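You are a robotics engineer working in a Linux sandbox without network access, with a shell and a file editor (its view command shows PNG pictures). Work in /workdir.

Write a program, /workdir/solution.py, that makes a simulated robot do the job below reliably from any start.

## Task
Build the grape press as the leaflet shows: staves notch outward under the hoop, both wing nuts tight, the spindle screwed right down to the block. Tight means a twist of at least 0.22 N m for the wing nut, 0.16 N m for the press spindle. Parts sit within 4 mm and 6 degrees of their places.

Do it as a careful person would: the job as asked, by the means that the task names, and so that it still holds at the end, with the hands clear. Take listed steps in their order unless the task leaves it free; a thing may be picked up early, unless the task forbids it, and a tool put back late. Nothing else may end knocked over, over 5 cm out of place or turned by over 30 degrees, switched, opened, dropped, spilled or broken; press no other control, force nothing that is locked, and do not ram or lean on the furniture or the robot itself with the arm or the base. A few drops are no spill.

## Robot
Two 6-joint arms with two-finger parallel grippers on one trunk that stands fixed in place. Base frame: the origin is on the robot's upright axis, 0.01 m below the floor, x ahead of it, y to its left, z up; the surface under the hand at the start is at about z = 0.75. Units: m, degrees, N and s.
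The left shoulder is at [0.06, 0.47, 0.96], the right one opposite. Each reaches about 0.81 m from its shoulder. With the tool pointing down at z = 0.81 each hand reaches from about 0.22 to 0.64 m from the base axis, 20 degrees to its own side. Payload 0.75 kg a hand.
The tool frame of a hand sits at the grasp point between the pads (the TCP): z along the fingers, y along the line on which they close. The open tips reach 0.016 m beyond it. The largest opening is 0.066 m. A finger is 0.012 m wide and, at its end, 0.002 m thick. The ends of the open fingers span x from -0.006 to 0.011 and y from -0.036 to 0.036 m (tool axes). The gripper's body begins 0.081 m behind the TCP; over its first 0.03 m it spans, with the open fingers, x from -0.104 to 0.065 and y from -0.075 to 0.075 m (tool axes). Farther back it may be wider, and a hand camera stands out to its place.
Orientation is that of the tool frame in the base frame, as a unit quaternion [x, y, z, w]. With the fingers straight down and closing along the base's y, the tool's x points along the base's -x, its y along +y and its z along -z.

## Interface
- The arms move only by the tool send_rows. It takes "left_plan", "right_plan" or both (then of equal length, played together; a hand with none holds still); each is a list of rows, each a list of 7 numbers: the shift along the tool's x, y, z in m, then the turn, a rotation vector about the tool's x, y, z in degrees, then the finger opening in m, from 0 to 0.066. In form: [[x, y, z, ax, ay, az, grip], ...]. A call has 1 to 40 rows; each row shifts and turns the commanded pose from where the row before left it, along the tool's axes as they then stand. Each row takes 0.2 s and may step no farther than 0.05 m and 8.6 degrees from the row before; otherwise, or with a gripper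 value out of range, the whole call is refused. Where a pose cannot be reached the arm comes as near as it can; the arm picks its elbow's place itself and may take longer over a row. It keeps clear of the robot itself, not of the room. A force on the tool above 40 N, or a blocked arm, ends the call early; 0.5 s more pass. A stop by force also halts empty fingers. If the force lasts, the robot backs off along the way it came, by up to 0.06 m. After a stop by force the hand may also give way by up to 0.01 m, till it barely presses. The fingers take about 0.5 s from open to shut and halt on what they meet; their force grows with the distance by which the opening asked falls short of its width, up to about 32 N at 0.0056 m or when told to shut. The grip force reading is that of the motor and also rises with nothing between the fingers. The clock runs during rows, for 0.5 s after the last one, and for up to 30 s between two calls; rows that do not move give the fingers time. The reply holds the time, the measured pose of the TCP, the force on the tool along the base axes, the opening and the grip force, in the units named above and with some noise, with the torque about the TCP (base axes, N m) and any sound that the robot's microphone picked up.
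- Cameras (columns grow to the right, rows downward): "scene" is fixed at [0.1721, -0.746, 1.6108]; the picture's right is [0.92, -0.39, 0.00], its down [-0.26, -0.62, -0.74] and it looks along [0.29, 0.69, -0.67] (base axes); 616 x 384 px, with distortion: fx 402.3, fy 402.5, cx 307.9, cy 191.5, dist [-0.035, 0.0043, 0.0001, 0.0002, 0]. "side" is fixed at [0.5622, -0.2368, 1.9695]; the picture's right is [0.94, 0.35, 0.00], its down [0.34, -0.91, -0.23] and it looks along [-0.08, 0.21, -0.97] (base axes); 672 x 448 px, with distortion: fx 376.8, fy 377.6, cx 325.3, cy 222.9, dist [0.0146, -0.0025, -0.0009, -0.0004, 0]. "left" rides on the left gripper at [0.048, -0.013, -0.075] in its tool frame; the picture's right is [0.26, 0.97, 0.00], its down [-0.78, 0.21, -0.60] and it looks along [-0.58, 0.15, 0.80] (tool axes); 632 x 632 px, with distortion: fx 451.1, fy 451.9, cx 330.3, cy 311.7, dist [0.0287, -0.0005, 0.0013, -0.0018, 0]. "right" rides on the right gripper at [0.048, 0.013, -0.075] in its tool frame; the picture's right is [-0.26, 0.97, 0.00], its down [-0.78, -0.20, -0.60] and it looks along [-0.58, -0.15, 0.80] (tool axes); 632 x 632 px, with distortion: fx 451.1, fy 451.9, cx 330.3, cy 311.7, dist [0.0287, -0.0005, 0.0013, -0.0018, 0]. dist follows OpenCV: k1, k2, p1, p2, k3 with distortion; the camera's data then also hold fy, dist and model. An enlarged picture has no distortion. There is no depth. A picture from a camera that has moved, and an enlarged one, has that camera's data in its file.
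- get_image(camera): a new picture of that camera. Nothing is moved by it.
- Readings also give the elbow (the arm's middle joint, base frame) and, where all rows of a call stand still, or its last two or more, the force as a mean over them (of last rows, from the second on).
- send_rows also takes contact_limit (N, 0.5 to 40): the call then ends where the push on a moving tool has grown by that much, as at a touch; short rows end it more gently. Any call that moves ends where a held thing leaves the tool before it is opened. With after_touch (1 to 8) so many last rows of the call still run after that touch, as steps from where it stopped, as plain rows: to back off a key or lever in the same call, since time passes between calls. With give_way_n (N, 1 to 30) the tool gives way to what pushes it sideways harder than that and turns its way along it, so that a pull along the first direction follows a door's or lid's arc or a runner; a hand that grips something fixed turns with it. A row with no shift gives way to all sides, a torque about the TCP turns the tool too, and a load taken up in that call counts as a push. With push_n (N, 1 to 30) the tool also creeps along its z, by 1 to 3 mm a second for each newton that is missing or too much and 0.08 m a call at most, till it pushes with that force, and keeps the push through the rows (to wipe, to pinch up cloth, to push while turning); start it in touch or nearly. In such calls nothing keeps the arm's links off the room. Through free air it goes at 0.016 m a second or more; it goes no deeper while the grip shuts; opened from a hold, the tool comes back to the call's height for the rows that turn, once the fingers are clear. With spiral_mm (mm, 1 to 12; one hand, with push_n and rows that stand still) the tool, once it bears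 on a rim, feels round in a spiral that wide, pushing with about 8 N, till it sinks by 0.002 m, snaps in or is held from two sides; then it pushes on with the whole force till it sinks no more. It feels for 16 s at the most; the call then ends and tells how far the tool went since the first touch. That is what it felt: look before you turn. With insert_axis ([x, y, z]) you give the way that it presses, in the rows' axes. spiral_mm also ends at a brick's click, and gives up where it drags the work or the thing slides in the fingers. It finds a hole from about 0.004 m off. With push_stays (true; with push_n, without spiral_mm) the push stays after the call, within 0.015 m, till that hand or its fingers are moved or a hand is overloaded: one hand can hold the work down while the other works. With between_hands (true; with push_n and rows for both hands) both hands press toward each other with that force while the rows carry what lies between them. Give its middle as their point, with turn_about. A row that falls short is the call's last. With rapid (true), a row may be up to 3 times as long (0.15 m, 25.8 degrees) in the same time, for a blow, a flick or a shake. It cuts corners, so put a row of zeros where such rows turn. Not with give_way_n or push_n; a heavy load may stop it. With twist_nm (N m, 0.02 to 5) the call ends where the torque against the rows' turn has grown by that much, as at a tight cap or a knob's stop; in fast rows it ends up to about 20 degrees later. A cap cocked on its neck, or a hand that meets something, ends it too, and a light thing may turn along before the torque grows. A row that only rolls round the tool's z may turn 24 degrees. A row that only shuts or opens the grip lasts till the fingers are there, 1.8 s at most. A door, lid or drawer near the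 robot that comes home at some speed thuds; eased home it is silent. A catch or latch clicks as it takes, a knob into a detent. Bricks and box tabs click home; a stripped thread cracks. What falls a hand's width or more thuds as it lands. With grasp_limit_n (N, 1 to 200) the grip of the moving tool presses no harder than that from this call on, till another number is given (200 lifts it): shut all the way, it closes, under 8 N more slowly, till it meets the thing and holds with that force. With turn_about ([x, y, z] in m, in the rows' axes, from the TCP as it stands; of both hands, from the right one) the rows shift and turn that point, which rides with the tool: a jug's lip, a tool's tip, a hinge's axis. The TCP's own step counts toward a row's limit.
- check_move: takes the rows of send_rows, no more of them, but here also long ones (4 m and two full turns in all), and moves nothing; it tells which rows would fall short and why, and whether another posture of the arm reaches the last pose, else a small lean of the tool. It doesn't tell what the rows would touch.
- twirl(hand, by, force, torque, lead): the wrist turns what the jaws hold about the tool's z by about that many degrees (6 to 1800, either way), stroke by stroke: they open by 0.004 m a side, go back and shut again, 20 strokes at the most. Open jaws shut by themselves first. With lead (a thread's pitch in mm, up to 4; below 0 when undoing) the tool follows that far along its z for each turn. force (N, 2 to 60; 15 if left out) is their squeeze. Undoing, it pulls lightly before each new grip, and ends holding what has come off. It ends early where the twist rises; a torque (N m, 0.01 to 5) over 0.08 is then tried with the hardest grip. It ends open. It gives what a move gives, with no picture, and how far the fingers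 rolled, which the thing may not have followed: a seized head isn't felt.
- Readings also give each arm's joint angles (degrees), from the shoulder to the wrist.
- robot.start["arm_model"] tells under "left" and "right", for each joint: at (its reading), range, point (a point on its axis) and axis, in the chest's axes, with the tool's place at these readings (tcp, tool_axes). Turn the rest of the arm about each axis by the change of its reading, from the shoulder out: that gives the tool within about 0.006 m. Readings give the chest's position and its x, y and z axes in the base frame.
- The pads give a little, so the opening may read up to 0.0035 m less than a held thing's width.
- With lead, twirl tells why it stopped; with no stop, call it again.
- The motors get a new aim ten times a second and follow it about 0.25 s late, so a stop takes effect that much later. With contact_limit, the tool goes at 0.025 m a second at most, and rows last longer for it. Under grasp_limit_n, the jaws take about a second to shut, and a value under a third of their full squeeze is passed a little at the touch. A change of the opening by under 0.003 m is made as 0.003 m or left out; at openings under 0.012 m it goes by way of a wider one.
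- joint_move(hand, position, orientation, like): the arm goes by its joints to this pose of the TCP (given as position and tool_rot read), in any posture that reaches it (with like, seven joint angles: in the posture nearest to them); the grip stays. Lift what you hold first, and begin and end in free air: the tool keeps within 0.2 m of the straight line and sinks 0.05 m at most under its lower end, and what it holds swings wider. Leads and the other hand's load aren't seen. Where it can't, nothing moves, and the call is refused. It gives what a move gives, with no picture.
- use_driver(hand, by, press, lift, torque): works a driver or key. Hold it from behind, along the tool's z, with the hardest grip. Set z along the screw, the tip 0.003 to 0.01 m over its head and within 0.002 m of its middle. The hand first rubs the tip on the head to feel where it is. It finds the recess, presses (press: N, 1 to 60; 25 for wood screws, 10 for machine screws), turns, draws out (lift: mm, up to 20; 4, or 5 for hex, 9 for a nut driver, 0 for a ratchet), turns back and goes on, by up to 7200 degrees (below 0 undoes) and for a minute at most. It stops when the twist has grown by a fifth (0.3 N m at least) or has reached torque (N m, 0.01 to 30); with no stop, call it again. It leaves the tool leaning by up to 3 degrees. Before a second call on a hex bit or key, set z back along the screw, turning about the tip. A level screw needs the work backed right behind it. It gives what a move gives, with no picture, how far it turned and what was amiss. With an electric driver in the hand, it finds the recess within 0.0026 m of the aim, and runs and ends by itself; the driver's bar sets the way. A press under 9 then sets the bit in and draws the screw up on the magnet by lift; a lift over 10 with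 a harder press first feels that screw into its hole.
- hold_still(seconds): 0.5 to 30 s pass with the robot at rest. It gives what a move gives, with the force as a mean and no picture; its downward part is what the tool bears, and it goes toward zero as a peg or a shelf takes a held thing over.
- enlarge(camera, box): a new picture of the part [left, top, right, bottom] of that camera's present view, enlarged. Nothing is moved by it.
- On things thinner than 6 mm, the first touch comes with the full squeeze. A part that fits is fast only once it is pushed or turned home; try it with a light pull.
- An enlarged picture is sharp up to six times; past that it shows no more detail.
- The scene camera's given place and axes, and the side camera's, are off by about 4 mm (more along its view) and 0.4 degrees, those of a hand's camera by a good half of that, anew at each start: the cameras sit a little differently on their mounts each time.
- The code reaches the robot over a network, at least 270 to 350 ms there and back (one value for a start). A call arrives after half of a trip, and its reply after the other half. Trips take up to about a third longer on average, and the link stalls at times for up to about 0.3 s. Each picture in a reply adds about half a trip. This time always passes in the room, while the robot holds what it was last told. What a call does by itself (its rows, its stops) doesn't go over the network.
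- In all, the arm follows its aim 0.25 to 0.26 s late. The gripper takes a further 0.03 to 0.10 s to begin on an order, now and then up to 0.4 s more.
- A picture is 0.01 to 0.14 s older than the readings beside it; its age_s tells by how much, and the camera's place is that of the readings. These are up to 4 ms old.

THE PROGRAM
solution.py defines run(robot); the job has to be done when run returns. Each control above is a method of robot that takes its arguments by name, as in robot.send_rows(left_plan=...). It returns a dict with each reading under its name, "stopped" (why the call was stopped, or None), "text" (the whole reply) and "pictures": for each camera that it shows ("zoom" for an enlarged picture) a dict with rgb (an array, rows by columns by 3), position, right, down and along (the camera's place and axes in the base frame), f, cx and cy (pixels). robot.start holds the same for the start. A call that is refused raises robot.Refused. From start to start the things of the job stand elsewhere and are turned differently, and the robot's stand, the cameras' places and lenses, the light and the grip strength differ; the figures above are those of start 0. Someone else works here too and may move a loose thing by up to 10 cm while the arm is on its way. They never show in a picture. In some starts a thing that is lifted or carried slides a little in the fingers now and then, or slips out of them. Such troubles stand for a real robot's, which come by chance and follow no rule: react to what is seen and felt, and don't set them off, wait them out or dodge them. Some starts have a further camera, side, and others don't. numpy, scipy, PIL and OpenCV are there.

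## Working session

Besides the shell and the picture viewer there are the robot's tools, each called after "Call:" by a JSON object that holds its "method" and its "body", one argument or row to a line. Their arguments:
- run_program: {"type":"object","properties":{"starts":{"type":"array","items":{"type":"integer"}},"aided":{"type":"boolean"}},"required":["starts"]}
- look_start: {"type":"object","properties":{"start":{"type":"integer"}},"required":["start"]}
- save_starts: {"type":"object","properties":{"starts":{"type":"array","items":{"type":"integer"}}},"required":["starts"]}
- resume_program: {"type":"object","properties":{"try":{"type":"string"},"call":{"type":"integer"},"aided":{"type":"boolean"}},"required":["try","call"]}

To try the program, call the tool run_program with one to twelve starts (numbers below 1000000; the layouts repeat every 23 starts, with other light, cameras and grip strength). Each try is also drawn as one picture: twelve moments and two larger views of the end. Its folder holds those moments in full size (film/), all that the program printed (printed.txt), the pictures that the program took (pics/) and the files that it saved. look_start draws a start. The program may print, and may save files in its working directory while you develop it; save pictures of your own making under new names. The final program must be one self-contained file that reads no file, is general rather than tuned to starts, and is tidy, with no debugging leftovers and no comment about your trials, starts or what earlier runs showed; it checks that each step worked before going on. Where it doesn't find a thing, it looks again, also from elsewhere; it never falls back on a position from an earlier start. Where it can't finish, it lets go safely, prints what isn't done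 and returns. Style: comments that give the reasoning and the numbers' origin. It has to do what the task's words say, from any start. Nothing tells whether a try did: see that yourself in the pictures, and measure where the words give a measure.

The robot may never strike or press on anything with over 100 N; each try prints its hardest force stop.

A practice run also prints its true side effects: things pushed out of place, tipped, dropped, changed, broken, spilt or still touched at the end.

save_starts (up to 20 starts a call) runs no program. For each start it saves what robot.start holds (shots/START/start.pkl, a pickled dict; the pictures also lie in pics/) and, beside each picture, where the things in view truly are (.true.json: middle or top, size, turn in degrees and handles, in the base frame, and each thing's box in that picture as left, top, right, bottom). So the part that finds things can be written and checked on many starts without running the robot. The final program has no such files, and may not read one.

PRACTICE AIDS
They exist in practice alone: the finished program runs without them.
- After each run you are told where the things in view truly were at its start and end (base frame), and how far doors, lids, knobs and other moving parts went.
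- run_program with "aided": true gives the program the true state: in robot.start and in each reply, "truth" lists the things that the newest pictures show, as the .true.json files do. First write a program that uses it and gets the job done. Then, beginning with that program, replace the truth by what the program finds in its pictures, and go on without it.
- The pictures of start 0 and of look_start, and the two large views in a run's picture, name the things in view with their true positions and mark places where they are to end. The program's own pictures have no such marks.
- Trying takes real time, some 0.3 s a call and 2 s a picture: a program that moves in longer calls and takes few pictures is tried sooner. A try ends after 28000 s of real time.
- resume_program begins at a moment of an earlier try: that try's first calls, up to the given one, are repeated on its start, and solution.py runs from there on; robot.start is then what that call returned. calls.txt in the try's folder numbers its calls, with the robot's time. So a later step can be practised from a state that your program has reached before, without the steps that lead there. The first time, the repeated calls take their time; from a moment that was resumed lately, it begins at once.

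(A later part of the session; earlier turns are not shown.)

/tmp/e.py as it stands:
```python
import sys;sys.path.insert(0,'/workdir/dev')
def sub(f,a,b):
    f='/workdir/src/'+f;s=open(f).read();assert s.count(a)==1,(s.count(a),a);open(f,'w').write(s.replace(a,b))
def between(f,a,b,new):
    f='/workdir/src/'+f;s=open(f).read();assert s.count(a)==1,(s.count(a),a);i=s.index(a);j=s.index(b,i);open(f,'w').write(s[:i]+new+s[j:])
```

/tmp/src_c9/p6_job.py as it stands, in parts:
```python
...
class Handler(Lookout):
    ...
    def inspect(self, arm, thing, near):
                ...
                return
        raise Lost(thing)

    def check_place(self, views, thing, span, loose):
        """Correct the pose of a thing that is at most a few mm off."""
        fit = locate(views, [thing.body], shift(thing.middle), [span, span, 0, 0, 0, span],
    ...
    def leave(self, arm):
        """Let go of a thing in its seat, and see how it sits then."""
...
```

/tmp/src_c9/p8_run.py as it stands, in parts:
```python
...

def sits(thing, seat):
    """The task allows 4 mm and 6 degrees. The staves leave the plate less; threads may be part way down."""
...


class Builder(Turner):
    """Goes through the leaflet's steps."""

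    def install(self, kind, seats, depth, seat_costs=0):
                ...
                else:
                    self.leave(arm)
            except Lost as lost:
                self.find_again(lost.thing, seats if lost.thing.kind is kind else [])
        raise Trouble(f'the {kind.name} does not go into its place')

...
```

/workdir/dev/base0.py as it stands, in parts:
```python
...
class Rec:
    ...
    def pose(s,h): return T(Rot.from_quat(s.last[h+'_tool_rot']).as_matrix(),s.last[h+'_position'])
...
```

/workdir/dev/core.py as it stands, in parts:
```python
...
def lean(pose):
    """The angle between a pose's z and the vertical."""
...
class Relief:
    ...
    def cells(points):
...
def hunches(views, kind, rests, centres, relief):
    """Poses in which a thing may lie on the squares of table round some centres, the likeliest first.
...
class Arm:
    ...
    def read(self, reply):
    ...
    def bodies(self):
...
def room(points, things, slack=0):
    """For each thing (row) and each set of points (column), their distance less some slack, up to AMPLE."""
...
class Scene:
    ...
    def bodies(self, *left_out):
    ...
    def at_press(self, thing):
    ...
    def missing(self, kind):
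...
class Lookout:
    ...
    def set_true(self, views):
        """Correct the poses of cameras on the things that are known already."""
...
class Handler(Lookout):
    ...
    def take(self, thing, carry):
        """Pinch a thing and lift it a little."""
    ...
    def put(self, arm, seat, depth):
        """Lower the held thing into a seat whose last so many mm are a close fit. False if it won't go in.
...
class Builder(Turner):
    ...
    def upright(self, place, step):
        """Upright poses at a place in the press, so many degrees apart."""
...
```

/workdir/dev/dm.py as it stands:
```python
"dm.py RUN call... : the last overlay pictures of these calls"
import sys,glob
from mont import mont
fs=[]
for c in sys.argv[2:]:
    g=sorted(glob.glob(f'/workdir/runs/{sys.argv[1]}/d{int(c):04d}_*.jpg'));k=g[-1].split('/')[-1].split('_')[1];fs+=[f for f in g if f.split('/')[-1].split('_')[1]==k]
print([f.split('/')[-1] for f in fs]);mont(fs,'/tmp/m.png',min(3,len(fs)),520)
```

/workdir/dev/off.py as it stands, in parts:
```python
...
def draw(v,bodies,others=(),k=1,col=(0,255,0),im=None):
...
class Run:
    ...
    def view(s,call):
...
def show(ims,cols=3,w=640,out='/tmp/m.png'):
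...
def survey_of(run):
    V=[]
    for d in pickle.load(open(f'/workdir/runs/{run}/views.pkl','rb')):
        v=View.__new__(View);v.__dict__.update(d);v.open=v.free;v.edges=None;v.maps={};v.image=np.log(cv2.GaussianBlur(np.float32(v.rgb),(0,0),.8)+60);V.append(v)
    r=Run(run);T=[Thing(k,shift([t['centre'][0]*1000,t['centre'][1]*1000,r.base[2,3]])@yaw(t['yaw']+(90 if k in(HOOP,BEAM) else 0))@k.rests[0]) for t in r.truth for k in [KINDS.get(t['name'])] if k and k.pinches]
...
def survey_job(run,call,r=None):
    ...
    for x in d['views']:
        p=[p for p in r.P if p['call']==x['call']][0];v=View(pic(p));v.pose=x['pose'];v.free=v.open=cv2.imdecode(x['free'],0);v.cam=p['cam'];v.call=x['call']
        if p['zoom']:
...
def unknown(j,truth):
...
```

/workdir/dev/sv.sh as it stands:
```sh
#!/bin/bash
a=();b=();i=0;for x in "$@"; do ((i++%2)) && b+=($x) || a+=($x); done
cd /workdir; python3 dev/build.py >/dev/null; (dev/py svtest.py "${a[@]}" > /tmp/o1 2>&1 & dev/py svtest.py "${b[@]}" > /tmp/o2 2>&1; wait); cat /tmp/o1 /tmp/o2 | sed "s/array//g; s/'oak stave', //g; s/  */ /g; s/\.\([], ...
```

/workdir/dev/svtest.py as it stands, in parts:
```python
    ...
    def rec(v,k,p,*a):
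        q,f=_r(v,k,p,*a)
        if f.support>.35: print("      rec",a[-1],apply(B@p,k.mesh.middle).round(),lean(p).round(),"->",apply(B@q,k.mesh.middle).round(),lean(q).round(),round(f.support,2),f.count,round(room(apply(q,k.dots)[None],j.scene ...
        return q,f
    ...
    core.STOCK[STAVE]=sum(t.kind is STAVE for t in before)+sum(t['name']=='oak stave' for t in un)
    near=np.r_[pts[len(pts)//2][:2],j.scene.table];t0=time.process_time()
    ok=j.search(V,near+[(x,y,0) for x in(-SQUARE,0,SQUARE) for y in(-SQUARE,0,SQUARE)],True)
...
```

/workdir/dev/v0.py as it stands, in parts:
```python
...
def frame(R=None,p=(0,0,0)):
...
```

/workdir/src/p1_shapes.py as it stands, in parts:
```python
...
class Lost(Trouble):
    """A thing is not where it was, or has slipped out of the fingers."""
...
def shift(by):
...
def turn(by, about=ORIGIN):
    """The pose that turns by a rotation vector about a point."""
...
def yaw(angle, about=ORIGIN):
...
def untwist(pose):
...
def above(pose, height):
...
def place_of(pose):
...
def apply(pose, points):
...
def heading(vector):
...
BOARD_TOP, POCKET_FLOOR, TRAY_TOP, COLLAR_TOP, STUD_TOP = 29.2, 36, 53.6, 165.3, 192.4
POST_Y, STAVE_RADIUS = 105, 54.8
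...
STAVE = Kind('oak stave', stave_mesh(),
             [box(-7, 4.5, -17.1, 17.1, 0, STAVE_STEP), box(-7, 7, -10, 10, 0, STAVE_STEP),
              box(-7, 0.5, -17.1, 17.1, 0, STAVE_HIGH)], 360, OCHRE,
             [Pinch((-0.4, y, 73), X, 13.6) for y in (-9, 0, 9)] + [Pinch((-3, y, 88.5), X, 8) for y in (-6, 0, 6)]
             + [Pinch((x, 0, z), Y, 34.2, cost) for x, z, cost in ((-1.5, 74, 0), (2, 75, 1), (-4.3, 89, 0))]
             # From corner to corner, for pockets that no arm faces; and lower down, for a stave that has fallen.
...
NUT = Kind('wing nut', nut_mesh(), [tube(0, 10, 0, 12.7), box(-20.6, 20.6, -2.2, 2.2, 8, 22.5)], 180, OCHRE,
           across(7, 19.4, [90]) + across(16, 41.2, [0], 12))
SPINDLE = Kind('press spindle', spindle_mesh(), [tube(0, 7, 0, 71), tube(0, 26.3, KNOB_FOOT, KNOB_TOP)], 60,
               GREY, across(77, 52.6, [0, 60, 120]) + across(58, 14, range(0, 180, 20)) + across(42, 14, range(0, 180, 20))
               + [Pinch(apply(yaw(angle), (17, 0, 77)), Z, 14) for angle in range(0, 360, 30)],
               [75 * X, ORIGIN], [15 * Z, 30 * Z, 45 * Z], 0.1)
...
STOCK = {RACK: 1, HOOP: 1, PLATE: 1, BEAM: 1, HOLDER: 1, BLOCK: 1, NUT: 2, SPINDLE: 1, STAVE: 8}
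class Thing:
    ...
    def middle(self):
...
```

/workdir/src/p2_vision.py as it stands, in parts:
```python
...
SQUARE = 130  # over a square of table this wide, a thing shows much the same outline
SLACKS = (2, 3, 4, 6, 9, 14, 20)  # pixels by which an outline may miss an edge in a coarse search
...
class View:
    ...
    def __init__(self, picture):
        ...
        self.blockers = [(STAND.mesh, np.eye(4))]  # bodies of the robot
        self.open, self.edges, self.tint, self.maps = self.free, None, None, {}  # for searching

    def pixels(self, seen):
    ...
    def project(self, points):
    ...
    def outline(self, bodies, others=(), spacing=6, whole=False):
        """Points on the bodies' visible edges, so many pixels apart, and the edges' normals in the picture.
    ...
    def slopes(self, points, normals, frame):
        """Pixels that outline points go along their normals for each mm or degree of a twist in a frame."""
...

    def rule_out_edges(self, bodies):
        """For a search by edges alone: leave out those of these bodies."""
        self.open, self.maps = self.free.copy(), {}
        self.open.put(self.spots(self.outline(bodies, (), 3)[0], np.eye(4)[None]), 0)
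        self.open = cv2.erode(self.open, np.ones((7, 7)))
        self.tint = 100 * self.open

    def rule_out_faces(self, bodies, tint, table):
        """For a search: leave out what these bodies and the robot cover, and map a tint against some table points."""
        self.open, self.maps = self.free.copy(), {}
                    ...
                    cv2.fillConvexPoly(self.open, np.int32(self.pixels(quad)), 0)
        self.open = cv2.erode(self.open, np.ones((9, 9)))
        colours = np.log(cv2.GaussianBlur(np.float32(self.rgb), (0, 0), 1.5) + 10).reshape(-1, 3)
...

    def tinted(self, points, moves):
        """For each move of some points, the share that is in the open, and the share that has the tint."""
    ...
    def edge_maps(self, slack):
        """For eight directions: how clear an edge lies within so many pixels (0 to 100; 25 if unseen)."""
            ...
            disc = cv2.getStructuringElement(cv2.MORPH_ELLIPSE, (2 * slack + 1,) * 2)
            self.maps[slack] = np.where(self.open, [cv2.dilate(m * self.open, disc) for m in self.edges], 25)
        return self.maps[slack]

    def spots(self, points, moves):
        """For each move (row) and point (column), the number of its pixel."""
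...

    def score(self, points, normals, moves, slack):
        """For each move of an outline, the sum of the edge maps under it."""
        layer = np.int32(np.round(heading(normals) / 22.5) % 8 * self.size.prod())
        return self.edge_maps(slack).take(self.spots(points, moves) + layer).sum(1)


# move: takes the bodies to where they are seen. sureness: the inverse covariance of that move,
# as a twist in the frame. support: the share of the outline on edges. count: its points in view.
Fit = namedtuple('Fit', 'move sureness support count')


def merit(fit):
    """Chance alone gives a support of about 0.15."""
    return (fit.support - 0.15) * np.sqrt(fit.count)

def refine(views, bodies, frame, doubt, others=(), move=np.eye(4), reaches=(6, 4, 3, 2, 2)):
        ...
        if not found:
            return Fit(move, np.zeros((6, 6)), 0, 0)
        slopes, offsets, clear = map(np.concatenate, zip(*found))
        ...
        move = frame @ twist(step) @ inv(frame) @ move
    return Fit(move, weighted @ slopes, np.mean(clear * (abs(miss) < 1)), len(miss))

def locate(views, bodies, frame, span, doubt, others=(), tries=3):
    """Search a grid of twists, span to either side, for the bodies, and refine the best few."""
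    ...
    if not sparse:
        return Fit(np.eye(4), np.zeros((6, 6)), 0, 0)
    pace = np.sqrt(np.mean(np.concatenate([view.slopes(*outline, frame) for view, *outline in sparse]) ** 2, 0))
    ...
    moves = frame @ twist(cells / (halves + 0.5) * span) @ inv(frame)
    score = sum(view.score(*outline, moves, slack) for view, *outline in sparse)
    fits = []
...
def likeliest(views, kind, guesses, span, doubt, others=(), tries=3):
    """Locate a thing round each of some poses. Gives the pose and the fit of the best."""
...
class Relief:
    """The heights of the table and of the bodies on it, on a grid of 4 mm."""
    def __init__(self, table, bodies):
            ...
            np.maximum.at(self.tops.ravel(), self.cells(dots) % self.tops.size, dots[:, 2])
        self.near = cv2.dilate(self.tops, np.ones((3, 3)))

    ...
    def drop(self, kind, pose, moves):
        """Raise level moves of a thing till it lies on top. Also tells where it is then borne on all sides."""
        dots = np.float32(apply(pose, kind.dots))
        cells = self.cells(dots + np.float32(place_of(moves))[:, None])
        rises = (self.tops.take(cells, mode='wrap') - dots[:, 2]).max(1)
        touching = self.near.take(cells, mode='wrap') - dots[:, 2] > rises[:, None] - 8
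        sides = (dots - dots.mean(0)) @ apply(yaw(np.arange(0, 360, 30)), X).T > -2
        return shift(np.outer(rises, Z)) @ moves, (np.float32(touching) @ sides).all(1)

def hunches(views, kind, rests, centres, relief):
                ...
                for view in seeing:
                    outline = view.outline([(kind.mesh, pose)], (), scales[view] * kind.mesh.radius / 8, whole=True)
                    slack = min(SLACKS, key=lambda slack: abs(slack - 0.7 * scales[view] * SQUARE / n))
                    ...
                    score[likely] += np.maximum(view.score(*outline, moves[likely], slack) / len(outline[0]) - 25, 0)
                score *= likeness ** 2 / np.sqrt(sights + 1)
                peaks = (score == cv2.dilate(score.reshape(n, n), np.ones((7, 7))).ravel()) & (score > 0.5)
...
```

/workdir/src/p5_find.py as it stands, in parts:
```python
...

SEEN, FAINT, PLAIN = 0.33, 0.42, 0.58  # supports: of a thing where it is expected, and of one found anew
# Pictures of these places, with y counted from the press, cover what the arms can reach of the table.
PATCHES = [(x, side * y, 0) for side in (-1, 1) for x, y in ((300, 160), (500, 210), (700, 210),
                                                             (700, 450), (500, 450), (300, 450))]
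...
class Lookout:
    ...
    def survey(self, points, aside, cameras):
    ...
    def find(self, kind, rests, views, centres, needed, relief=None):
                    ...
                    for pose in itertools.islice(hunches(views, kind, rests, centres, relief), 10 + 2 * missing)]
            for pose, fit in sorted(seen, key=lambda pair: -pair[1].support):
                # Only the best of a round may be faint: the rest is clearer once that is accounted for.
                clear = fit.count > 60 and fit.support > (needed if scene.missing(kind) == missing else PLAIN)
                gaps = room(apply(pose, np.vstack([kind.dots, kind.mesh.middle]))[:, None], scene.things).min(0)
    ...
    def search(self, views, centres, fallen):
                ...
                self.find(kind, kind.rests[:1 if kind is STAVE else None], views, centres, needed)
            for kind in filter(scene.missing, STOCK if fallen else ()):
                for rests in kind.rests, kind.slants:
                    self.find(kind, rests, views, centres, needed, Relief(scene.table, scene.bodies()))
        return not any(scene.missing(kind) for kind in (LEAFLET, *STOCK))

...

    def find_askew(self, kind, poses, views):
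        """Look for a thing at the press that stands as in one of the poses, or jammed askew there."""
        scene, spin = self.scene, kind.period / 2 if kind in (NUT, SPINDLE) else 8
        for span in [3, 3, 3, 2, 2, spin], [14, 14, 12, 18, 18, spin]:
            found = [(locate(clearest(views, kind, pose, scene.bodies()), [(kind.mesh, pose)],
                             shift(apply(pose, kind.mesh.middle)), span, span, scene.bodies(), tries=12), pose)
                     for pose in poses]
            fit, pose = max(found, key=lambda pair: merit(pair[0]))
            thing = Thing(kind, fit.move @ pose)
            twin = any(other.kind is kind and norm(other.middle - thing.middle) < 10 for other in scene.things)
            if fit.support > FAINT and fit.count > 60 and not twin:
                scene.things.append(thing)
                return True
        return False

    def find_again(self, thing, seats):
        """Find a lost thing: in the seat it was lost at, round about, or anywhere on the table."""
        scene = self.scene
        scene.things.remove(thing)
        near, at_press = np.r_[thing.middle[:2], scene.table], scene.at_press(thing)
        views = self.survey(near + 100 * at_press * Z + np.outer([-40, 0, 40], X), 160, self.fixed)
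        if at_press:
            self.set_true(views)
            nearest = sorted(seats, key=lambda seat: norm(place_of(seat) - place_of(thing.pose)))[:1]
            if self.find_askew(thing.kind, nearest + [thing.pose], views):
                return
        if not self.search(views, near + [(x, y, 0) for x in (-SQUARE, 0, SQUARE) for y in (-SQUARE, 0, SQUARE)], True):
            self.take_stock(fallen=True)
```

View /tmp/m.png

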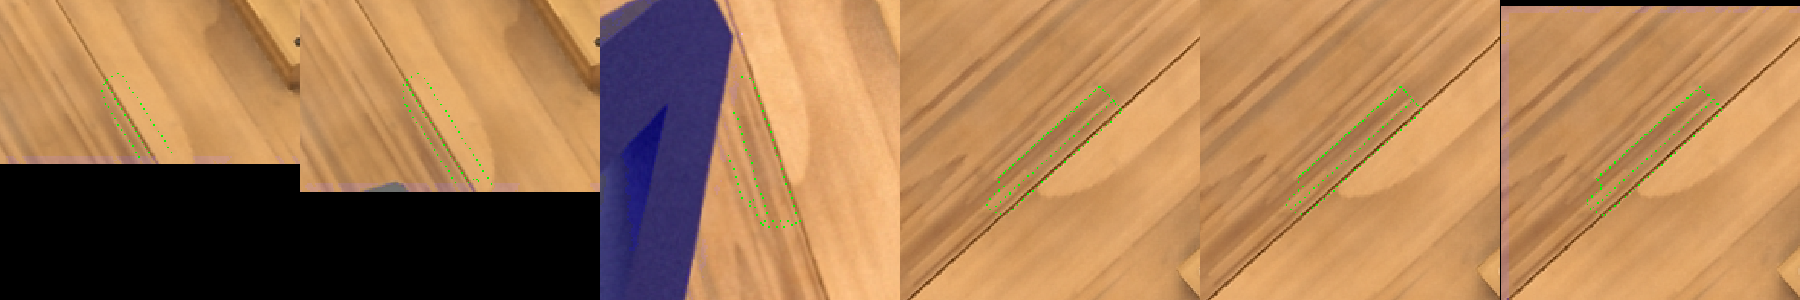

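```bash
cd /workdir; cat > /tmp/ed.py <<'E'
exec(open('/tmp/e.py').read())
sub('p2_vision.py','''"""For each move of an outline, the sum of the edge maps under it."""''','''"""For each move of an outline (row), the edge maps under its points."""''')
sub('p2_vision.py',"take(self.spots(points, moves) + layer).sum(1)","take(self.spots(points, moves) + layer)")
sub('p2_vision.py',"score = sum(view.score(*outline, moves, slack) for view","score = sum(view.score(*outline, moves, slack).sum(1) for view")
between('p2_vision.py',"                    outline = view.outline([(kind.mesh, pose)], (), scales","                score *= likeness",'''                    points, normals = view.outline([(kind.mesh, pose)], (), scales[view] * kind.mesh.radius / 8, whole=True)
                    slack = min(SLACKS, key=lambda slack: abs(slack - 0.7 * scales[view] * SQUARE / n))
                    # Wood grain can pass for a thing's sides or for its ends; for both, it gives up to about 25.
                    parts = (normals @ np.linalg.eigh(normals.T @ normals)[1]) ** 2
                    sides, ends = (view.score(points, normals, moves[likely], slack) @ (parts / parts.sum(0))).T
                    score[likely] += np.maximum(np.sqrt(sides * ends) - 25, 0)
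''')
between('p2_vision.py',"# move: takes the bodies","def merit",'''# move: takes the bodies to where they are seen. sureness: the inverse covariance of that move,
# as a twist in the frame. support: the share of the outline on edges. weakest: that share for the
# direction in which it is least. count: the outline's points in view.
Fit = namedtuple('Fit', 'move sureness support weakest count', defaults=(np.zeros((6, 6)), 0, 0, 0))


''')
sub('p2_vision.py',"return Fit(move, np.zeros((6, 6)), 0, 0)","return Fit(move)")
sub('p2_vision.py',"return Fit(np.eye(4), np.zeros((6, 6)), 0, 0)","return Fit(np.eye(4))")
sub('p2_vision.py',"    return Fit(move, weighted @ slopes, np.mean(clear * (abs(miss) < 1)), len(miss))",'''    borne, shifts = clear * (abs(miss) < 1), slopes[:, :3]
    by_direction = np.linalg.eigvals(np.linalg.pinv(shifts.T @ shifts) @ (shifts.T * borne) @ shifts).real
    return Fit(move, weighted @ slopes, borne.mean(), by_direction.min(), len(miss))''')
sub('p5_find.py',"""sorted(seen, key=lambda pair: -pair[1].support):""","""sorted(seen, key=lambda pair: -pair[1].support - pair[1].weakest):""")
sub('p5_find.py',"""                clear = fit.count > 60 and fit.support > (needed if""","""                support = min(fit.support, fit.weakest + 0.15) if relief else fit.support
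                clear = fit.count > 60 and support > (needed if""")
sub('p5_find.py',"""        views = self.survey(near + 100 * at_press * Z + np.outer([-40, 0, 40], X), 160, self.fixed)
""","""        points = near + 100 * at_press * Z + np.outer([0, -40, 40], X)
        views = self.survey(points[:1], 0, self.fixed) + self.survey(points[1:], 200, ())
""")
E
python3 /tmp/ed.py; sed -i 's/if f.support>.35: print/if f.weakest>.22: print/; s/round(f.support,2),f.count/round(f.support,2),round(f.weakest,2),f.count/; s/^    near=np.r_/    if len(V)==9: V=[V[1],V[4]]+V[6:]\n    near=np.r_/' dev/svtest.py;  V=1 dev/sv.sh 1:623 8:349 12:300 1:475
```

```text
 rec 20 [-239. 34. 7] 90.0 -> [-240. 33. 7] 90.0 0.77 0.69 407 25.0 11
 rec 20 [-256. 29. 7] 90.0 -> [-251. 24. 9] 91.0 0.55 0.26 451 25.0 13
 rec 20 [-228. 34. 7] 90.0 -> [-237. 31. 1] 96.0 0.59 0.45 218 -7.0 24
 rec 20 [-239. 46. 7] 90.0 -> [-236. 36. 7] 91.0 0.64 0.3 369 -3.3 24
 rec 20 [-231. 31. 17] 90.0 -> [-238. 32. 10] 97.0 0.4 0.27 296 -6.2 24
 rec 20 [-221. 26. 17] 90.0 -> [-227. 23. 13] 90.0 0.41 0.27 309 -3.0 25
 rec 20 [-228. 40. 33] 84.0 -> [-235. 37. 23] 87.0 0.38 0.28 367 -5.7 61
 rec 20 [-228. 34. 21] 90.0 -> [-234. 29. 12] 98.0 0.32 0.27 332 -5.7 73
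 rec 20 [-231. 37. 32] 90.0 -> [-235. 36. 26] 86.0 0.3 0.26 316 -5.8 74
1:623 False 112s gone [] true [[-238, 33, 10], 90, [ 6, -76, 95], 28] new [[-240, 33, 7], 90]
 rec 20 [ 135. -130. 97] 90.0 -> [ 128. -129. 99] 89.0 0.26 0.22 314 -1.9 8
 rec 20 [ 131. -142. 132] 0.0 -> [ 134. -143. 132] 3.0 0.26 0.24 296 -1.2 12
 rec 20 [-53. -72. 59] 74.0 -> [-52. -74. 58] 66.0 0.6 0.52 398 -2.3 61
 rec 20 [-42. -88. 60] 72.0 -> [-45. -81. 55] 69.0 0.32 0.24 339 -8.2 62
 rec 20 [ 151. -143. 100] 72.0 -> [ 147. -140. 93] 115.0 0.33 0.24 200 -4.8 63
 rec 20 [-65. -60. 65] 64.0 -> [-57. -65. 58] 66.0 0.46 0.37 349 -4.3 64
 rec 20 [ 120. -126. 129] 12.0 -> [ 115. -121. 130] 7.0 0.31 0.25 345 -0.8 65
12:300 True 65s gone [] true [[-46, -69, 46], 66] new [[-52, -74, 58], 66]
 rec 20 [-66. 134. 36] 90.0 -> [-69. 146. 31] 82.0 0.53 0.25 344 -1.4 10
 rec 20 [-38. 133. 36] 90.0 -> [-34. 129. 38] 90.0 0.37 0.29 327 -0.2 11
 rec 20 [-84. 137. 46] 90.0 -> [-90. 143. 51] 91.0 0.3 0.24 357 5.4 12
 rec 20 [-83. 134. 36] 90.0 -> [-78. 145. 30] 92.0 0.33 0.23 334 -6.9 13
 rec 20 [-31. 125. 46] 90.0 -> [-28. 119. 34] 88.0 0.28 0.28 238 -14.0 14
 rec 20 [-52. 109. 46] 90.0 -> [-47. 102. 35] 89.0 0.29 0.25 253 -11.7 15
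 rec 20 [-71. 145. 38] 68.0 -> [-70. 151. 30] 107.0 0.73 0.7 341 0.6 61
 rec 20 [-77. 140. 37] 74.0 -> [-70. 151. 30] 106.0 0.74 0.72 340 0.6 62
 rec 20 [-60. 156. 42] 84.0 -> [-67. 152. 37] 99.0 0.4 0.33 313 -0.6 62
 rec 20 [-74. 126. 47] 52.0 -> [-68. 134. 41] 60.0 0.39 0.22 380 -3.9 63
 rec 20 [-60. 134. 39] 68.0 -> [-65. 143. 28] 118.0 0.38 0.25 267 -5.5 63
 rec 20 [-76. 127. 78] 12.0 -> [-72. 128. 75] 12.0 0.27 0.22 326 -2.1 65
 rec 20 [-71. 118. 79] 12.0 -> [-69. 113. 82] 166.0 0.34 0.22 269 3.1 66
8:349 True 66s gone [] true [[-72, 152, 24], 107] new [[-70, 151, 30], 106]
 rec 20 [ 192. -164. 64] 0.0 -> [ 196. -163. 62] 176.0 0.32 0.28 175 -2.3 9
 rec 20 [ 15. -105. 212] 0.0 -> [ 12. -105. 206] 5.0 0.28 0.25 403 -1.7 10
 rec 20 [ 191. -164. 34] 90.0 -> [ 194. -168. 37] 92.0 0.44 0.22 167 2.0 10
 rec 20 [ 7. -100. 238] 0.0 -> [ 9. -94. 241] 4.0 0.27 0.24 436 2.4 11
 rec 20 [ -7. -113. 212] 0.0 -> [ -9. -110. 219] 5.0 0.28 0.23 400 -0.4 12
 rec 20 [ 192. -156. 65] 22.0 -> [ 192. -160. 67] 28.0 0.29 0.22 171 2.5 59
 rec 20 [ 192. -158. 64] 14.0 -> [ 198. -152. 67] 14.0 0.39 0.27 180 5.5 59
 rec 20 [ 192. -164. 64] 0.0 -> [ 202. -164. 52] 176.0 0.31 0.29 152 -6.2 71
 rec 20 [ 15. -105. 212] 0.0 -> [ 12. -105. 206] 5.0 0.28 0.26 404 -1.6 72
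 rec 20 [ -7. -113. 212] 0.0 -> [ -6. -106. 216] 2.0 0.27 0.22 410 -4.5 74
 rec 20 [ 7. -100. 238] 0.0 -> [ 7. -94. 241] 2.0 0.3 0.27 422 2.3 74
 rec 20 [ 180. -154. 31] 90.0 -> [ 179. -154. 35] 100.0 0.31 0.24 136 -6.2 75
 rec 20 [ 192. -156. 65] 22.0 -> [ 194. -158. 64] 24.0 0.28 0.24 197 -0.3 123
 rec 20 [ 192. -158. 64] 14.0 -> [ 200. -152. 62] 8.0 0.4 0.27 206 0.4 123
 rec 20 [ 7. -103. 215] 14.0 -> [ -0. -102. 213] 7.0 0.26 0.22 372 -0.8 125
 rec 20 [ 40. 22. 179] 26.0 -> [ 40. 21. 179] 26.0 0.28 0.22 378 2.2 126
 rec 20 [ -3. -122. 215] 12.0 -> [ -3. -122. 219] 14.0 0.26 0.24 417 2.6 128
1:475 False 128s gone [] true [[ 6, -76, 95], 28] new []
```

```bash
cd /workdir; cat > /tmp/ed.py <<'E'
exec(open('/tmp/e.py').read())
sub('p2_vision.py',"self.near = cv2.dilate(self.tops, np.ones((3, 3)))","self.near = cv2.dilate(self.tops, np.ones((5, 5)))")
sub('p2_vision.py',"""        dots = np.float32(apply(pose, kind.dots))
""","""        # Its core, a cell within its faces, gets into every nook that the thing itself does.
        dots = np.float32(apply(pose, kind.dots - 4 * (kind.dots - kind.mesh.middle) / kind.mesh.half))
""")
sub('p2_vision.py',"np.outer(rises, Z)","np.outer(rises + 4, Z)")
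sub('p2_vision.py',"rises[:, None] - 8","rises[:, None] - 7")
sub('p5_find.py',"""                support = min(fit.support, fit.weakest + 0.15) if relief else fit.support
""","""                support = fit.weakest + 0.07 if relief else fit.support
""")
sub('p5_find.py',"""            for kind in filter(scene.missing, STOCK if fallen else ()):
                for rests in kind.rests, kind.slants:
                    self.find(kind, rests, views, centres, needed, Relief(scene.table, scene.bodies()))
""","""        for kind in filter(scene.missing, STOCK if fallen else ()):
            for rests, needed in (kind.rests, PLAIN), ([*kind.rests, *kind.slants], FAINT):
                self.find(kind, rests, views, centres, needed, Relief(scene.table, scene.bodies()))
""")
E
python3 /tmp/ed.py; sed -i 's/if f.weakest>.22: print/if f.weakest>.3: print/' dev/svtest.py;  V=1 dev/sv.sh 8:349 12:300 1:475 12:560 8:527 12:889
```

```text
 rec 20 [-38. 133. 36] 90.0 -> [-34. 129. 38] 90.0 0.39 0.3 328 -0.2 13
 rec 20 [-66. 151. 35] 74.0 -> [-70. 151. 30] 106.0 0.71 0.64 342 0.2 74
 rec 20 [-72. 134. 42] 62.0 -> [-70. 149. 31] 108.0 0.63 0.39 339 0.4 74
 rec 20 [-38. 133. 36] 90.0 -> [-34. 129. 38] 90.0 0.39 0.3 328 -0.2 75
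 rec 20 [-77. 151. 39] 78.0 -> [-77. 150. 33] 100.0 0.45 0.31 368 -6.3 75
8:349 True 79s gone [] true [[-72, 152, 24], 107] new [[-70, 151, 30], 106]
1:475 False 79s gone [] true [[ 6, -76, 95], 28] new []
 rec 20 [-88. 164. 7] 90.0 -> [-88. 163. 7] 90.0 0.59 0.52 383 7.0 18
 rec 20 [ -9. 179. 25] 90.0 -> [ -7. 167. 22] 90.0 0.41 0.34 347 -0.1 23
 rec 20 [-92. 243. 21] 90.0 -> [-98. 240. 14] 92.0 0.48 0.34 443 -6.8 38
 rec 20 [-71. 152. 35] 68.0 -> [-70. 151. 30] 73.0 0.77 0.63 374 -2.1 88
 rec 20 [-71. 152. 39] 68.0 -> [-71. 151. 32] 108.0 0.49 0.37 383 -2.1 88
8:527 True 93s gone [] true [[-72, 152, 24], 107, [-89, 164, 1], 90] new [[-88, 163, 7], 90, [-70, 151, 30], 73]
 rec 20 [-48. -72. 54] 68.0 -> [-51. -72. 55] 66.0 0.72 0.71 400 -0.4 74
 rec 20 [-65. -60. 64] 64.0 -> [-57. -65. 58] 66.0 0.45 0.37 349 -4.3 78
12:300 True 78s gone [] true [[-46, -69, 46], 66] new [[-51, -72, 55], 66]
 rec 20 [-120. 145. 19] 90.0 -> [-119. 151. 15] 86.0 0.78 0.72 366 -1.0 13
 rec 20 [-103. 145. 19] 90.0 -> [-105. 153. 14] 94.0 0.68 0.44 341 -0.2 14
 rec 20 [-109. 145. 20] 90.0 -> [-113. 138. 16] 93.0 0.35 0.3 319 0.5 17
 rec 20 [-90. -36. 50] 90.0 -> [-86. -35. 50] 84.0 0.32 0.3 354 -0.5 18
 rec 20 [-90. -36. 50] 90.0 -> [-86. -35. 50] 84.0 0.32 0.3 354 -0.5 31
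 rec 20 [-55. -86. 54] 68.0 -> [-51. -88. 51] 75.0 0.79 0.76 403 0.4 91
12:560 True 96s gone [] true [[-46, -85, 42], 76, [-113, 154, 7], 86] new [[-119, 151, 15], 86, [-51, -88, 51], 75]
 rec 20 [-169. 185. 7] 90.0 -> [-168. 186. 7] 90.0 0.86 0.84 438 25.0 20
 rec 20 [-97. 138. 17] 90.0 -> [-96. 136. 17] 90.0 0.91 0.86 363 2.2 21
 rec 20 [-97. 138. 17] 90.0 -> [-96. 136. 17] 90.0 0.91 0.86 363 2.2 21
 rec 20 [-166. 193. 17] 90.0 -> [-164. 192. 15] 88.0 0.36 0.32 416 25.0 21
 rec 20 [-169. 196. 7] 90.0 -> [-168. 186. 7] 90.0 0.86 0.84 438 -1.0 38
 rec 20 [-92. 144. 17] 90.0 -> [-96. 136. 17] 90.0 0.81 0.65 345 -4.4 40
 rec 20 [-155. 198. 17] 90.0 -> [-160. 198. 15] 91.0 0.38 0.34 340 -4.4 42
 rec 20 [-92. 144. 17] 90.0 -> [-96. 136. 17] 90.0 0.81 0.65 345 -4.4 42
12:889 False 105s gone [[-116, 151, 5]] true [[-161, 189, -1], 90, [-50, -89, 41], 77, [-91, 139, 9], 90] new [[-96, 136, 17], 90, [-168, 186, 7], 90]
```

```bash
cd /workdir; rm -f /tmp/m.png; cat > /tmp/a.py <<'E'
from off import *
j,V,truth,pts=survey_job('041_start1',475);V=[V[1],V[4]]+V[6:];S=j.scene;j.set_true(V);B=inv(S.base.pose);print(unknown(j,truth))
best=None
for a in range(0,360,30):
    g=S.base.pose@shift([4,-76,92])@turn(28*X)@yaw(a)@shift(-STAVE.mesh.middle)
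    f=locate(V,[(STAVE.mesh,g)],shift(apply(g,STAVE.mesh.middle)),[4,4,4,8,10,15],[5,5,5,10,10,15],S.bodies())
    if not best or merit(f)>merit(best[1]): best=f.move@g,f
q,f=best;print(B@q,f[2:],room(apply(q,STAVE.dots)[None],S.things).min())
R=Relief(S.table,S.bodies());g=shift([(x,y,0) for x in(-3,0,3) for y in(-3,0,3)]);m,b=R.drop(STAVE,q,g);print(m[:,2,3],b)
for v in V: v.rule_out_edges(S.bodies())
ims=[]
for v in V:
    sc=v.f/norm(place_of(q)-place_of(v.pose));points,normals=v.outline([(STAVE.mesh,q)],(),sc*50/8,whole=True);slack=min(SLACKS,key=lambda s:abs(s-.7*sc*5))
    parts = (normals @ np.linalg.eigh(normals.T @ normals)[1]) ** 2
    print(v.score(points,normals,np.eye(4)[None],slack)@(parts/parts.sum(0)),v.tinted(apply(q,STAVE.few_dots),np.eye(4)[None]))
    p=apply(q,STAVE.mesh.middle);u=v.project(p);h=70*v.f/norm(p-place_of(v.pose));M=np.array([[150/h,0,150-u[0]*150/h],[0,150/h,150-u[1]*150/h]])
    im=v.rgb.copy();im[v.open==0]//=2
    ims+=[cv2.warpAffine(draw(v,[(STAVE.mesh,q)],S.bodies(),im=im),M,(300,300),flags=cv2.INTER_NEAREST)]
show(ims,5,300)
E
dev/py /tmp/a.py
```

```text
[{'name': 'oak stave', 'centre': [0.537, -0.105, 0.841], 'size': [0.014, 0.035, 0.095], 'yaw': -92.0, 'tilt': 28, 'foot_top_z': [0.794, 0.888]}]
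[[ -0.04   0.99   0.11  -1.05]
 [ -0.89   0.02  -0.46 -53.28]
 [ -0.46  -0.11   0.88  50.82]
 [  0.     0.     0.     1.  ]] (np.float32(0.6831403), np.float64(0.6488132845116399), 228) 0.01220703125
[57.03 50.9  40.34 56.08 49.95 40.34 56.08 49.95 40.34] [ True  True  True False  True  True  True  True  True]
[[39.67 34.29]] (array([0.28]), array([0.28]))
[[25.08 22.2 ]] (array([0.12]), array([0.12]))
[[28.25 28.6 ]] (array([0.28]), array([0.28]))
[[24.99 24.2 ]] (array([0.]), array([0.]))
[[32.49 32.09]] (array([0.28]), array([0.28]))
```

View /tmp/m.png

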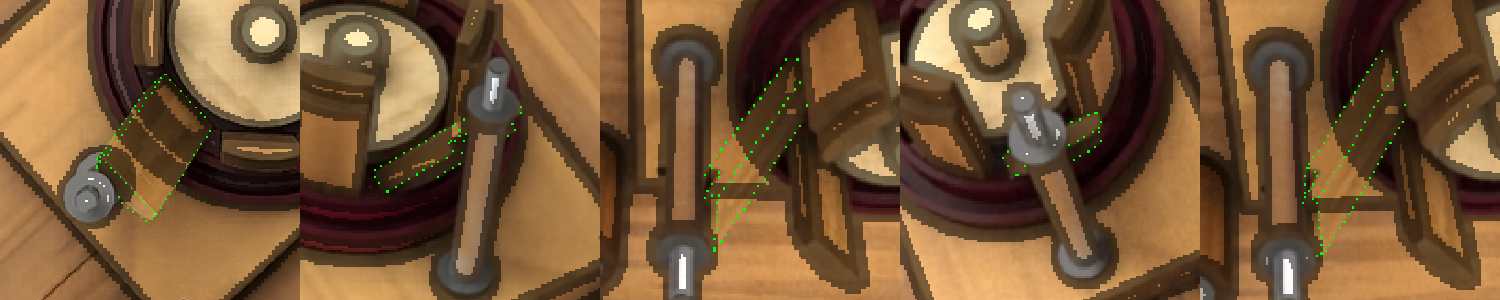

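```bash
cd /workdir; cat > /tmp/ed.py <<'E'
exec(open('/tmp/e.py').read())
between('p2_vision.py',"    def rule_out_edges","    def rule_out_faces",'''    def rule_out_edges(self, bodies):
        """For a search by edges alone: leave out those of these bodies, in the three nearest directions."""
        points, normals = self.outline(bodies, (), 3)
        rest = np.ones((8, *self.free.shape), np.uint8)
        rest.put(self.spots(points, np.eye(4)[None]) + self.layers(normals, np.c_[-1:2]), 0)
        self.open, self.tint, self.maps = self.free, 100 * self.free, {}
        self.telling = self.free * [cv2.erode(layer, np.ones((7, 7))) for layer in rest]

''')
sub('p2_vision.py',"self.open = cv2.erode(self.open, np.ones((9, 9)))","self.open = self.telling = cv2.erode(self.open, np.ones((9, 9)))")
sub('p2_vision.py',"        self.open, self.edges, self.tint, self.maps = self.free, None, None, {}  # for searching\n","""        self.open = self.telling = self.free  # where a search heeds the tint, and where the edges
        self.tint, self.edges, self.maps = None, None, {}
""")
sub('p2_vision.py',"np.where(self.open, [cv2.dilate(m * self.open, disc) for m in self.edges], 25)","np.where(self.telling, [cv2.dilate(m, disc) for m in self.edges * self.telling], 25)")
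between('p2_vision.py',"    def score(self","# move: takes",'''    def layers(self, normals, turned=0):
        """Where in the edge maps the layer for each normal begins."""
        return np.int32((np.round(heading(normals) / 22.5) + turned) % 8 * self.size.prod())

    def score(self, points, normals, moves, slack):
        """For each move of an outline (row), the edge maps under its points."""
        return self.edge_maps(slack).take(self.spots(points, moves) + self.layers(normals))


''')
E
python3 /tmp/ed.py; sed -i 's/v.free=v.open=cv2/v.free=v.open=v.telling=cv2/; s/v.open=v.free;/v.open=v.telling=v.free;/' dev/off.py; V=1 dev/sv.sh 1:475 12:300
```

```text
 rec 20 [ 16. -70. 101] 0.0 -> [ 20. -77. 101] 8.0 0.33 0.31 256 -0.1 16
1:475 False 87s gone [] true [[ 6, -76, 95], 28] new []
 rec 20 [-53. -72. 54] 68.0 -> [-51. -72. 55] 66.0 0.73 0.71 400 -0.4 80
12:300 True 85s gone [] true [[-46, -69, 46], 66] new [[-51, -72, 55], 66]
```

```bash
cd /workdir; cat >> /tmp/a.py <<'E'
dots=np.float32(apply(q,STAVE.dots-4*(STAVE.dots-STAVE.mesh.middle)/STAVE.mesh.half));print(len(dots))
for y in (0,3,6,9):
    print(np.sort(R.tops.take(R.cells(dots+[0,y,0]))-dots[:,2])[::-1][:30:2].round())
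import core
c=apply(S.base.pose,[0,-54,0])
for p in itertools.islice(hunches(V,STAVE,STAVE.slants,c[None],R),8): print(apply(B@p,STAVE.mesh.middle),lean(p))
E
dev/py /tmp/a.py | tail -18
```

```text
[[46.46 51.88]] (array([1.]), array([1.]))
[[33.65 23.89]] (array([1.]), array([1.]))
[[32.43 39.5 ]] (array([1.]), array([1.]))
[[25.   25.45]] (array([1.]), array([1.]))
[[32.22 41.02]] (array([1.]), array([1.]))
158
[ 46.  36.  33.  32.  -5.  -8.  -9. -11. -14. -15. -16. -17. -17. -18. -18.]
[ 36.  -1.  -3.  -8. -12. -14. -15. -16. -17. -18. -18. -19. -20. -20. -21.]
[ -1.  -1.  -3.  -3.  -4.  -5.  -5.  -7.  -8. -15. -17. -18. -20. -20. -21.]
[ 11.  10.   9.   9.   7.   6.   1.  -0.  -1.  -2.  -3.  -5.  -7. -11. -12.]
[  6.65 -70.38 100.11] 12.000000000000018
[   1.62 -110.92  203.6 ] 52.0
[   6.03 -102.87  221.89] 14.0
[  6.21 -93.59 214.11] 12.000000000000018
[   7.04 -111.02  214.81] 46.0
[   4.31 -100.89  205.01] 34.00000000000003
[ 56.89 -70.69  67.99] 40.000000000000014
[  -8.07 -111.89  210.2 ] 14.0
```

```bash
cd /workdir; cat > /tmp/a.py <<'E'
from off import *
for a in sys.argv[1:]:
    run,c=a.split(':');j,V,truth,pts=survey_job('041_start'+run,int(c));V=[V[1],V[4]]+V[6:];S=j.scene;j.set_true(V);B=inv(S.base.pose)
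    print(a,[(apply(B,np.array(t['centre'])*1000).round(),t['tilt']) for t in unknown(j,truth)])
    pockets=j.upright(POCKET_FLOOR*Z,45)@shift(STAVE_RADIUS*X)
    for v in V: v.rule_out_edges(S.bodies())
    seat=min(pockets,key=lambda s:norm((place_of(s)-pts[1])[:2]))
    def go(seat,n=3):
      for up,span in [(0,[3,3,3,2,2,8]),(8,[10,10,12,16,16,8]),(10,[8,8,10,34,34,10])][:n]:
        t0=time.time();q,f=likeliest(V,STAVE,[above(seat,up)],span,span,S.bodies(),12);g=room(apply(q,np.vstack([STAVE.dots,STAVE.mesh.middle]))[:,None],S.things).min(0)
        print('   ',untwist(inv(seat)@q).round(),np.array(f[2:]),g.min().round(),g[-1].round(),round(time.time()-t0,1))
    go(seat)
    for t in [t for t in S.things if t.kind is STAVE and t.seat is not None and S.at_press(t)][:2]:
        S.things.remove(t)
        for v in V: v.rule_out_edges(S.bodies())
        print('  seated',end='');go(t.seat,1);S.things.append(t)
E
(dev/py /tmp/a.py 1:475 8:349 8:201 > /tmp/o1 & dev/py /tmp/a.py 12:560 15:424 12:300 > /tmp/o2; wait); cat /tmp/o1 /tmp/o2 | sed 's/  */ /g'
```

```text
1:475 [(array([ 6., -76., 95.]), 28)]
 [-1. -3. 0. 1. -3. -0.] [ 0.31 0.22 248. ] -2.0 19.0 0.2
 [-3. -2. 2. -1. -6. 1.] [ 0.36 0.3 271. ] -4.0 20.0 0.5
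 [-1. -1. 15. -7. 28. -1.] [ 0.68 0.64 224. ] -0.0 22.0 0.6
 seated [ 1. 0. -0. 0. -0. -0.] [ 0.78 0.66 242. ] -0.0 21.0 0.1
 seated [ 1. 0. -1. -0. -0. 1.] [ 0.79 0.74 294. ] -0.0 20.0 0.2
8:349 [(array([-72., 152., 24.]), 107)]
 [ 3. 2. -1. 2. 1. 7.] [ 0.26 0.13 285. ] -3.0 22.0 0.5
 [ 7. -1. 17. -8. -5. 2.] [ 0.33 0.25 326. ] -1.0 24.0 0.4
 [-6. -2. -4. -6. 16. -0.] [ 0.34 0.26 223. ] -6.0 21.0 0.4
 seated [ 1. 1. -0. 0. -0. 0.] [ 0.75 0.68 284. ] -1.0 21.0 0.3
 seated [ 0. 1. -0. 0. 0. -0.] [ 0.81 0.77 277. ] -0.0 21.0 0.2
8:201 [(array([-89., 164., 1.]), 90), (array([-101., 251., 1.]), 90)]
 [-1. 1. -2. 2. -1. 1.] [ 0.17 0.11 237. ] -1.0 18.0 0.4
 [ -5. 4. -7. -17. -3. 3.] [ 0.26 0.14 205. ] -11.0 10.0 0.4
 [ 1. -2. 8. -17. -20. 7.] [ 0.29 0.2 236. ] -4.0 22.0 0.4
12:560 [(array([-46., -85., 42.]), 76), (array([-113., 154., 7.]), 86)]
 [-0. -5. -2. 2. 2. 4.] [ 0.29 0.17 253. ] -2.0 20.0 0.5
 [ 8. 1. 6. 11. -2. -1.] [ 0.36 0.17 307. ] -1.0 25.0 0.6
 [ 1. -6. 1. -14. 18. 5.] [ 0.32 0.13 273. ] -3.0 25.0 0.5
 seated [ 0. -0. -0. -0. 0. 1.] [ 0.8 0.72 300. ] -0.0 20.0 0.4
 seated [ 1. 0. -1. 0. -0. -1.] [ 0.74 0.63 244. ] -0.0 20.0 0.3
15:424 [(array([-103., 377., 14.]), 79)]
 [-0. -1. -1. 2. -3. -1.] [ 0.22 0.15 274. ] -1.0 19.0 0.3
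 [ -4. -2. 2. -11. 15. -3.] [ 0.33 0.26 228. ] -4.0 25.0 0.4
 [ -4. -4. 5. -19. 14. -3.] [ 0.32 0.22 229. ] -4.0 25.0 0.4
 seated [ 1. -0. -1. -0. -0. -0.] [ 0.73 0.71 226. ] -0.0 21.0 0.2
 seated [ 1. 0. -1. 0. -0. 1.] [ 0.74 0.69 249. ] -1.0 21.0 0.3
12:300 [(array([-46., -69., 46.]), 66)]
 [-1. -4. -2. 2. 1. -5.] [ 0.27 0.18 262. ] -1.0 19.0 0.5
 [ 6. -3. 2. -3. 7. 1.] [ 0.28 0.14 290. ] -2.0 25.0 0.4
 [ 5. -1. 15. 0. 15. -6.] [ 0.27 0.18 278. ] -3.0 25.0 0.4
 seated [ 1. -0. -0. -0. -0. 1.] [ 0.77 0.69 303. ] -1.0 21.0 0.3
```

```bash
cd /workdir; cat > /tmp/ed.py <<'E'
exec(open('/tmp/e.py').read())
s=open('/workdir/src/p5_find.py').read();i=s.index("    def find_askew(")
open('/workdir/src/p5_find.py','w').write(s[:i]+'''    def find_askew(self, kind, poses, views):
        """Look for a thing at the press that stands as in one of the poses, or leans or is jammed there."""
        scene, spin, found = self.scene, kind.period / 2 if kind in (NUT, SPINDLE) else 10, {}
        self.set_true(views)
        for view in views:
            view.rule_out_edges(scene.bodies())
        spans = [3, 3, 3, 2, 2, spin], [14, 14, 16, 16, 16, spin], [8, 8, 18, 34, 34, spin]
        for span, guess in itertools.product(spans, poses):
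            pose, fit = likeliest(views, kind, [guess], span, span, scene.bodies(), 12)
            thing = Thing(kind, pose)
            known = any(other.kind is kind and norm(other.middle - thing.middle) < 25 for other in scene.things)
            if fit.weakest > FAINT - LOPSIDED and fit.count > 60 and not known:
                found[thing] = merit(fit)
        if found:
            scene.things.append(max(found, key=found.get))

    def find_again(self, thing, seats):
        """Find a lost thing: in a seat that it was on its way to, round about, or anywhere on the table."""
        scene = self.scene
        scene.things.remove(thing)
        near, at_press = np.r_[thing.middle[:2], scene.table], scene.at_press(thing)
        points = near + 100 * at_press * Z + np.outer([0, -40, 40], X)
        views = self.survey(points[:1], 0, self.fixed) + self.survey(points[1:], 200, ())
        if at_press:
            one_a_place = {tuple(place_of(seat).round()): seat for seat in seats}
            self.find_askew(thing.kind, [*one_a_place.values(), thing.pose], views)
        squares = near + [(x, y, 0) for x in (-SQUARE, 0, SQUARE) for y in (-SQUARE, 0, SQUARE)]
        if scene.missing(thing.kind) and not self.search(views, squares, True):
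            self.take_stock(fallen=True)
''')
sub('p5_find.py',"and of one found anew\n","and of one found anew\nLOPSIDED = 0.05  # by about this much, a true fit's support is less in its weakest direction\n")
sub('p5_find.py',"fit.weakest + 0.07","fit.weakest + LOPSIDED")
sub('p6_job.py',"""                return
        raise Lost(thing)

    def check_place""","""                return
        arm.balks.append(near)
        raise Lost(thing)

    def check_place""")
s=open('/workdir/src/p8_run.py').read();i=s.index("def sits(");k=s.index("class Builder");sits=s[i:k]
sub('p8_run.py',"self.leave(arm)","""self.leave(arm)
                    if not sits(thing, carry.target):
                        raise Lost(thing)  # the hand may hide too much of it to tell""")
E
python3 /tmp/ed.py; dev/td.sh 041_start1 1256 1280 | cut -c1-150;  dev/td.sh 041_start1 1358 1378 | cut -c1-150
```

```text
[1258] check_hold sup 0.58 n 253 [-0.5 -0.4 -0.6 -3.4 -0.2 1.6]
[1261] settle 10.2 3 [2.8 1.9 9.7 0.6 -0.9 0.] q [48.3 48. 48. -28.3 73.9 55.9]
[1261] put False 46
[1261] ASIDE oak stave
[1266] settle 0.7 4 [-0.6 -0.3 -0.2 -0.4 -0.5 0.2] q [65.5 33.7 84.5 -25.3 80.4 107.2]
[1267] check_hold sup 0.42 n 187 [0. -0.8 7.1 5.7 19.4 -0.2]
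[1269] settle 0.9 2 [-0. 0.8 -0.4 0.5 -0.2 0.] q [73.1 36.3 90.2 -42.9 80. 121.8]
[1270] lower [2.6 2.1 -3.7 0.6 -0.7 0.2]
[1271] check_hold sup 0.82 n 155 [0.3 1. -4.3 3.6 -17.8 -4.3]
[1273] grip 22.6 gap 22.1
[1278] LOST oak stave [-193.6 -107.9 -1. 0. -121.1] ['fetch', 'inspect']
[1363] settle 2.9 5 [0.3 -1.1 -2.7 -0.1 0. -0.1] q [44. 35.2 108.9 101. 50.7 -139.5]
[1364] check_hold sup 0.97 n 199 [-0.8 0.3 -1.3 1.4 -9.7 0.8]
[1367] settle 10.2 3 [-0.6 4.3 9.2 0.9 -0.2 0.3] q [46.6 32.8 105.8 88.7 43.4 -126.7]
[1368] lower [-5.5 2.1 12.5 0.7 1.2 0.1]
[1369] check_hold sup 0.88 n 171 [-3.1 -0.3 -0.2 1.8 0.1 1.9]
[1371] grip 49.3 gap 49.8
[1376] LOST oak stave [-239.1 41.8 -1. 0. -76.1] ['fetch', 'inspect']
```

```bash
cd /workdir; rm -f /tmp/m.png; dev/py dm.py 041_start1 1267 1271; grep -h check_hold runs/04[01]*/trace.txt | awk '{print int($5*10)}' | sort | uniq -c | tr '\n' ' '
```

```text
['d1267_246_check_hold0.jpg', 'd1271_248_check_hold0.jpg']
      2 0       8 1      14 2      12 3      15 4      65 5     183 6     180 7      87 8      33 9 
```

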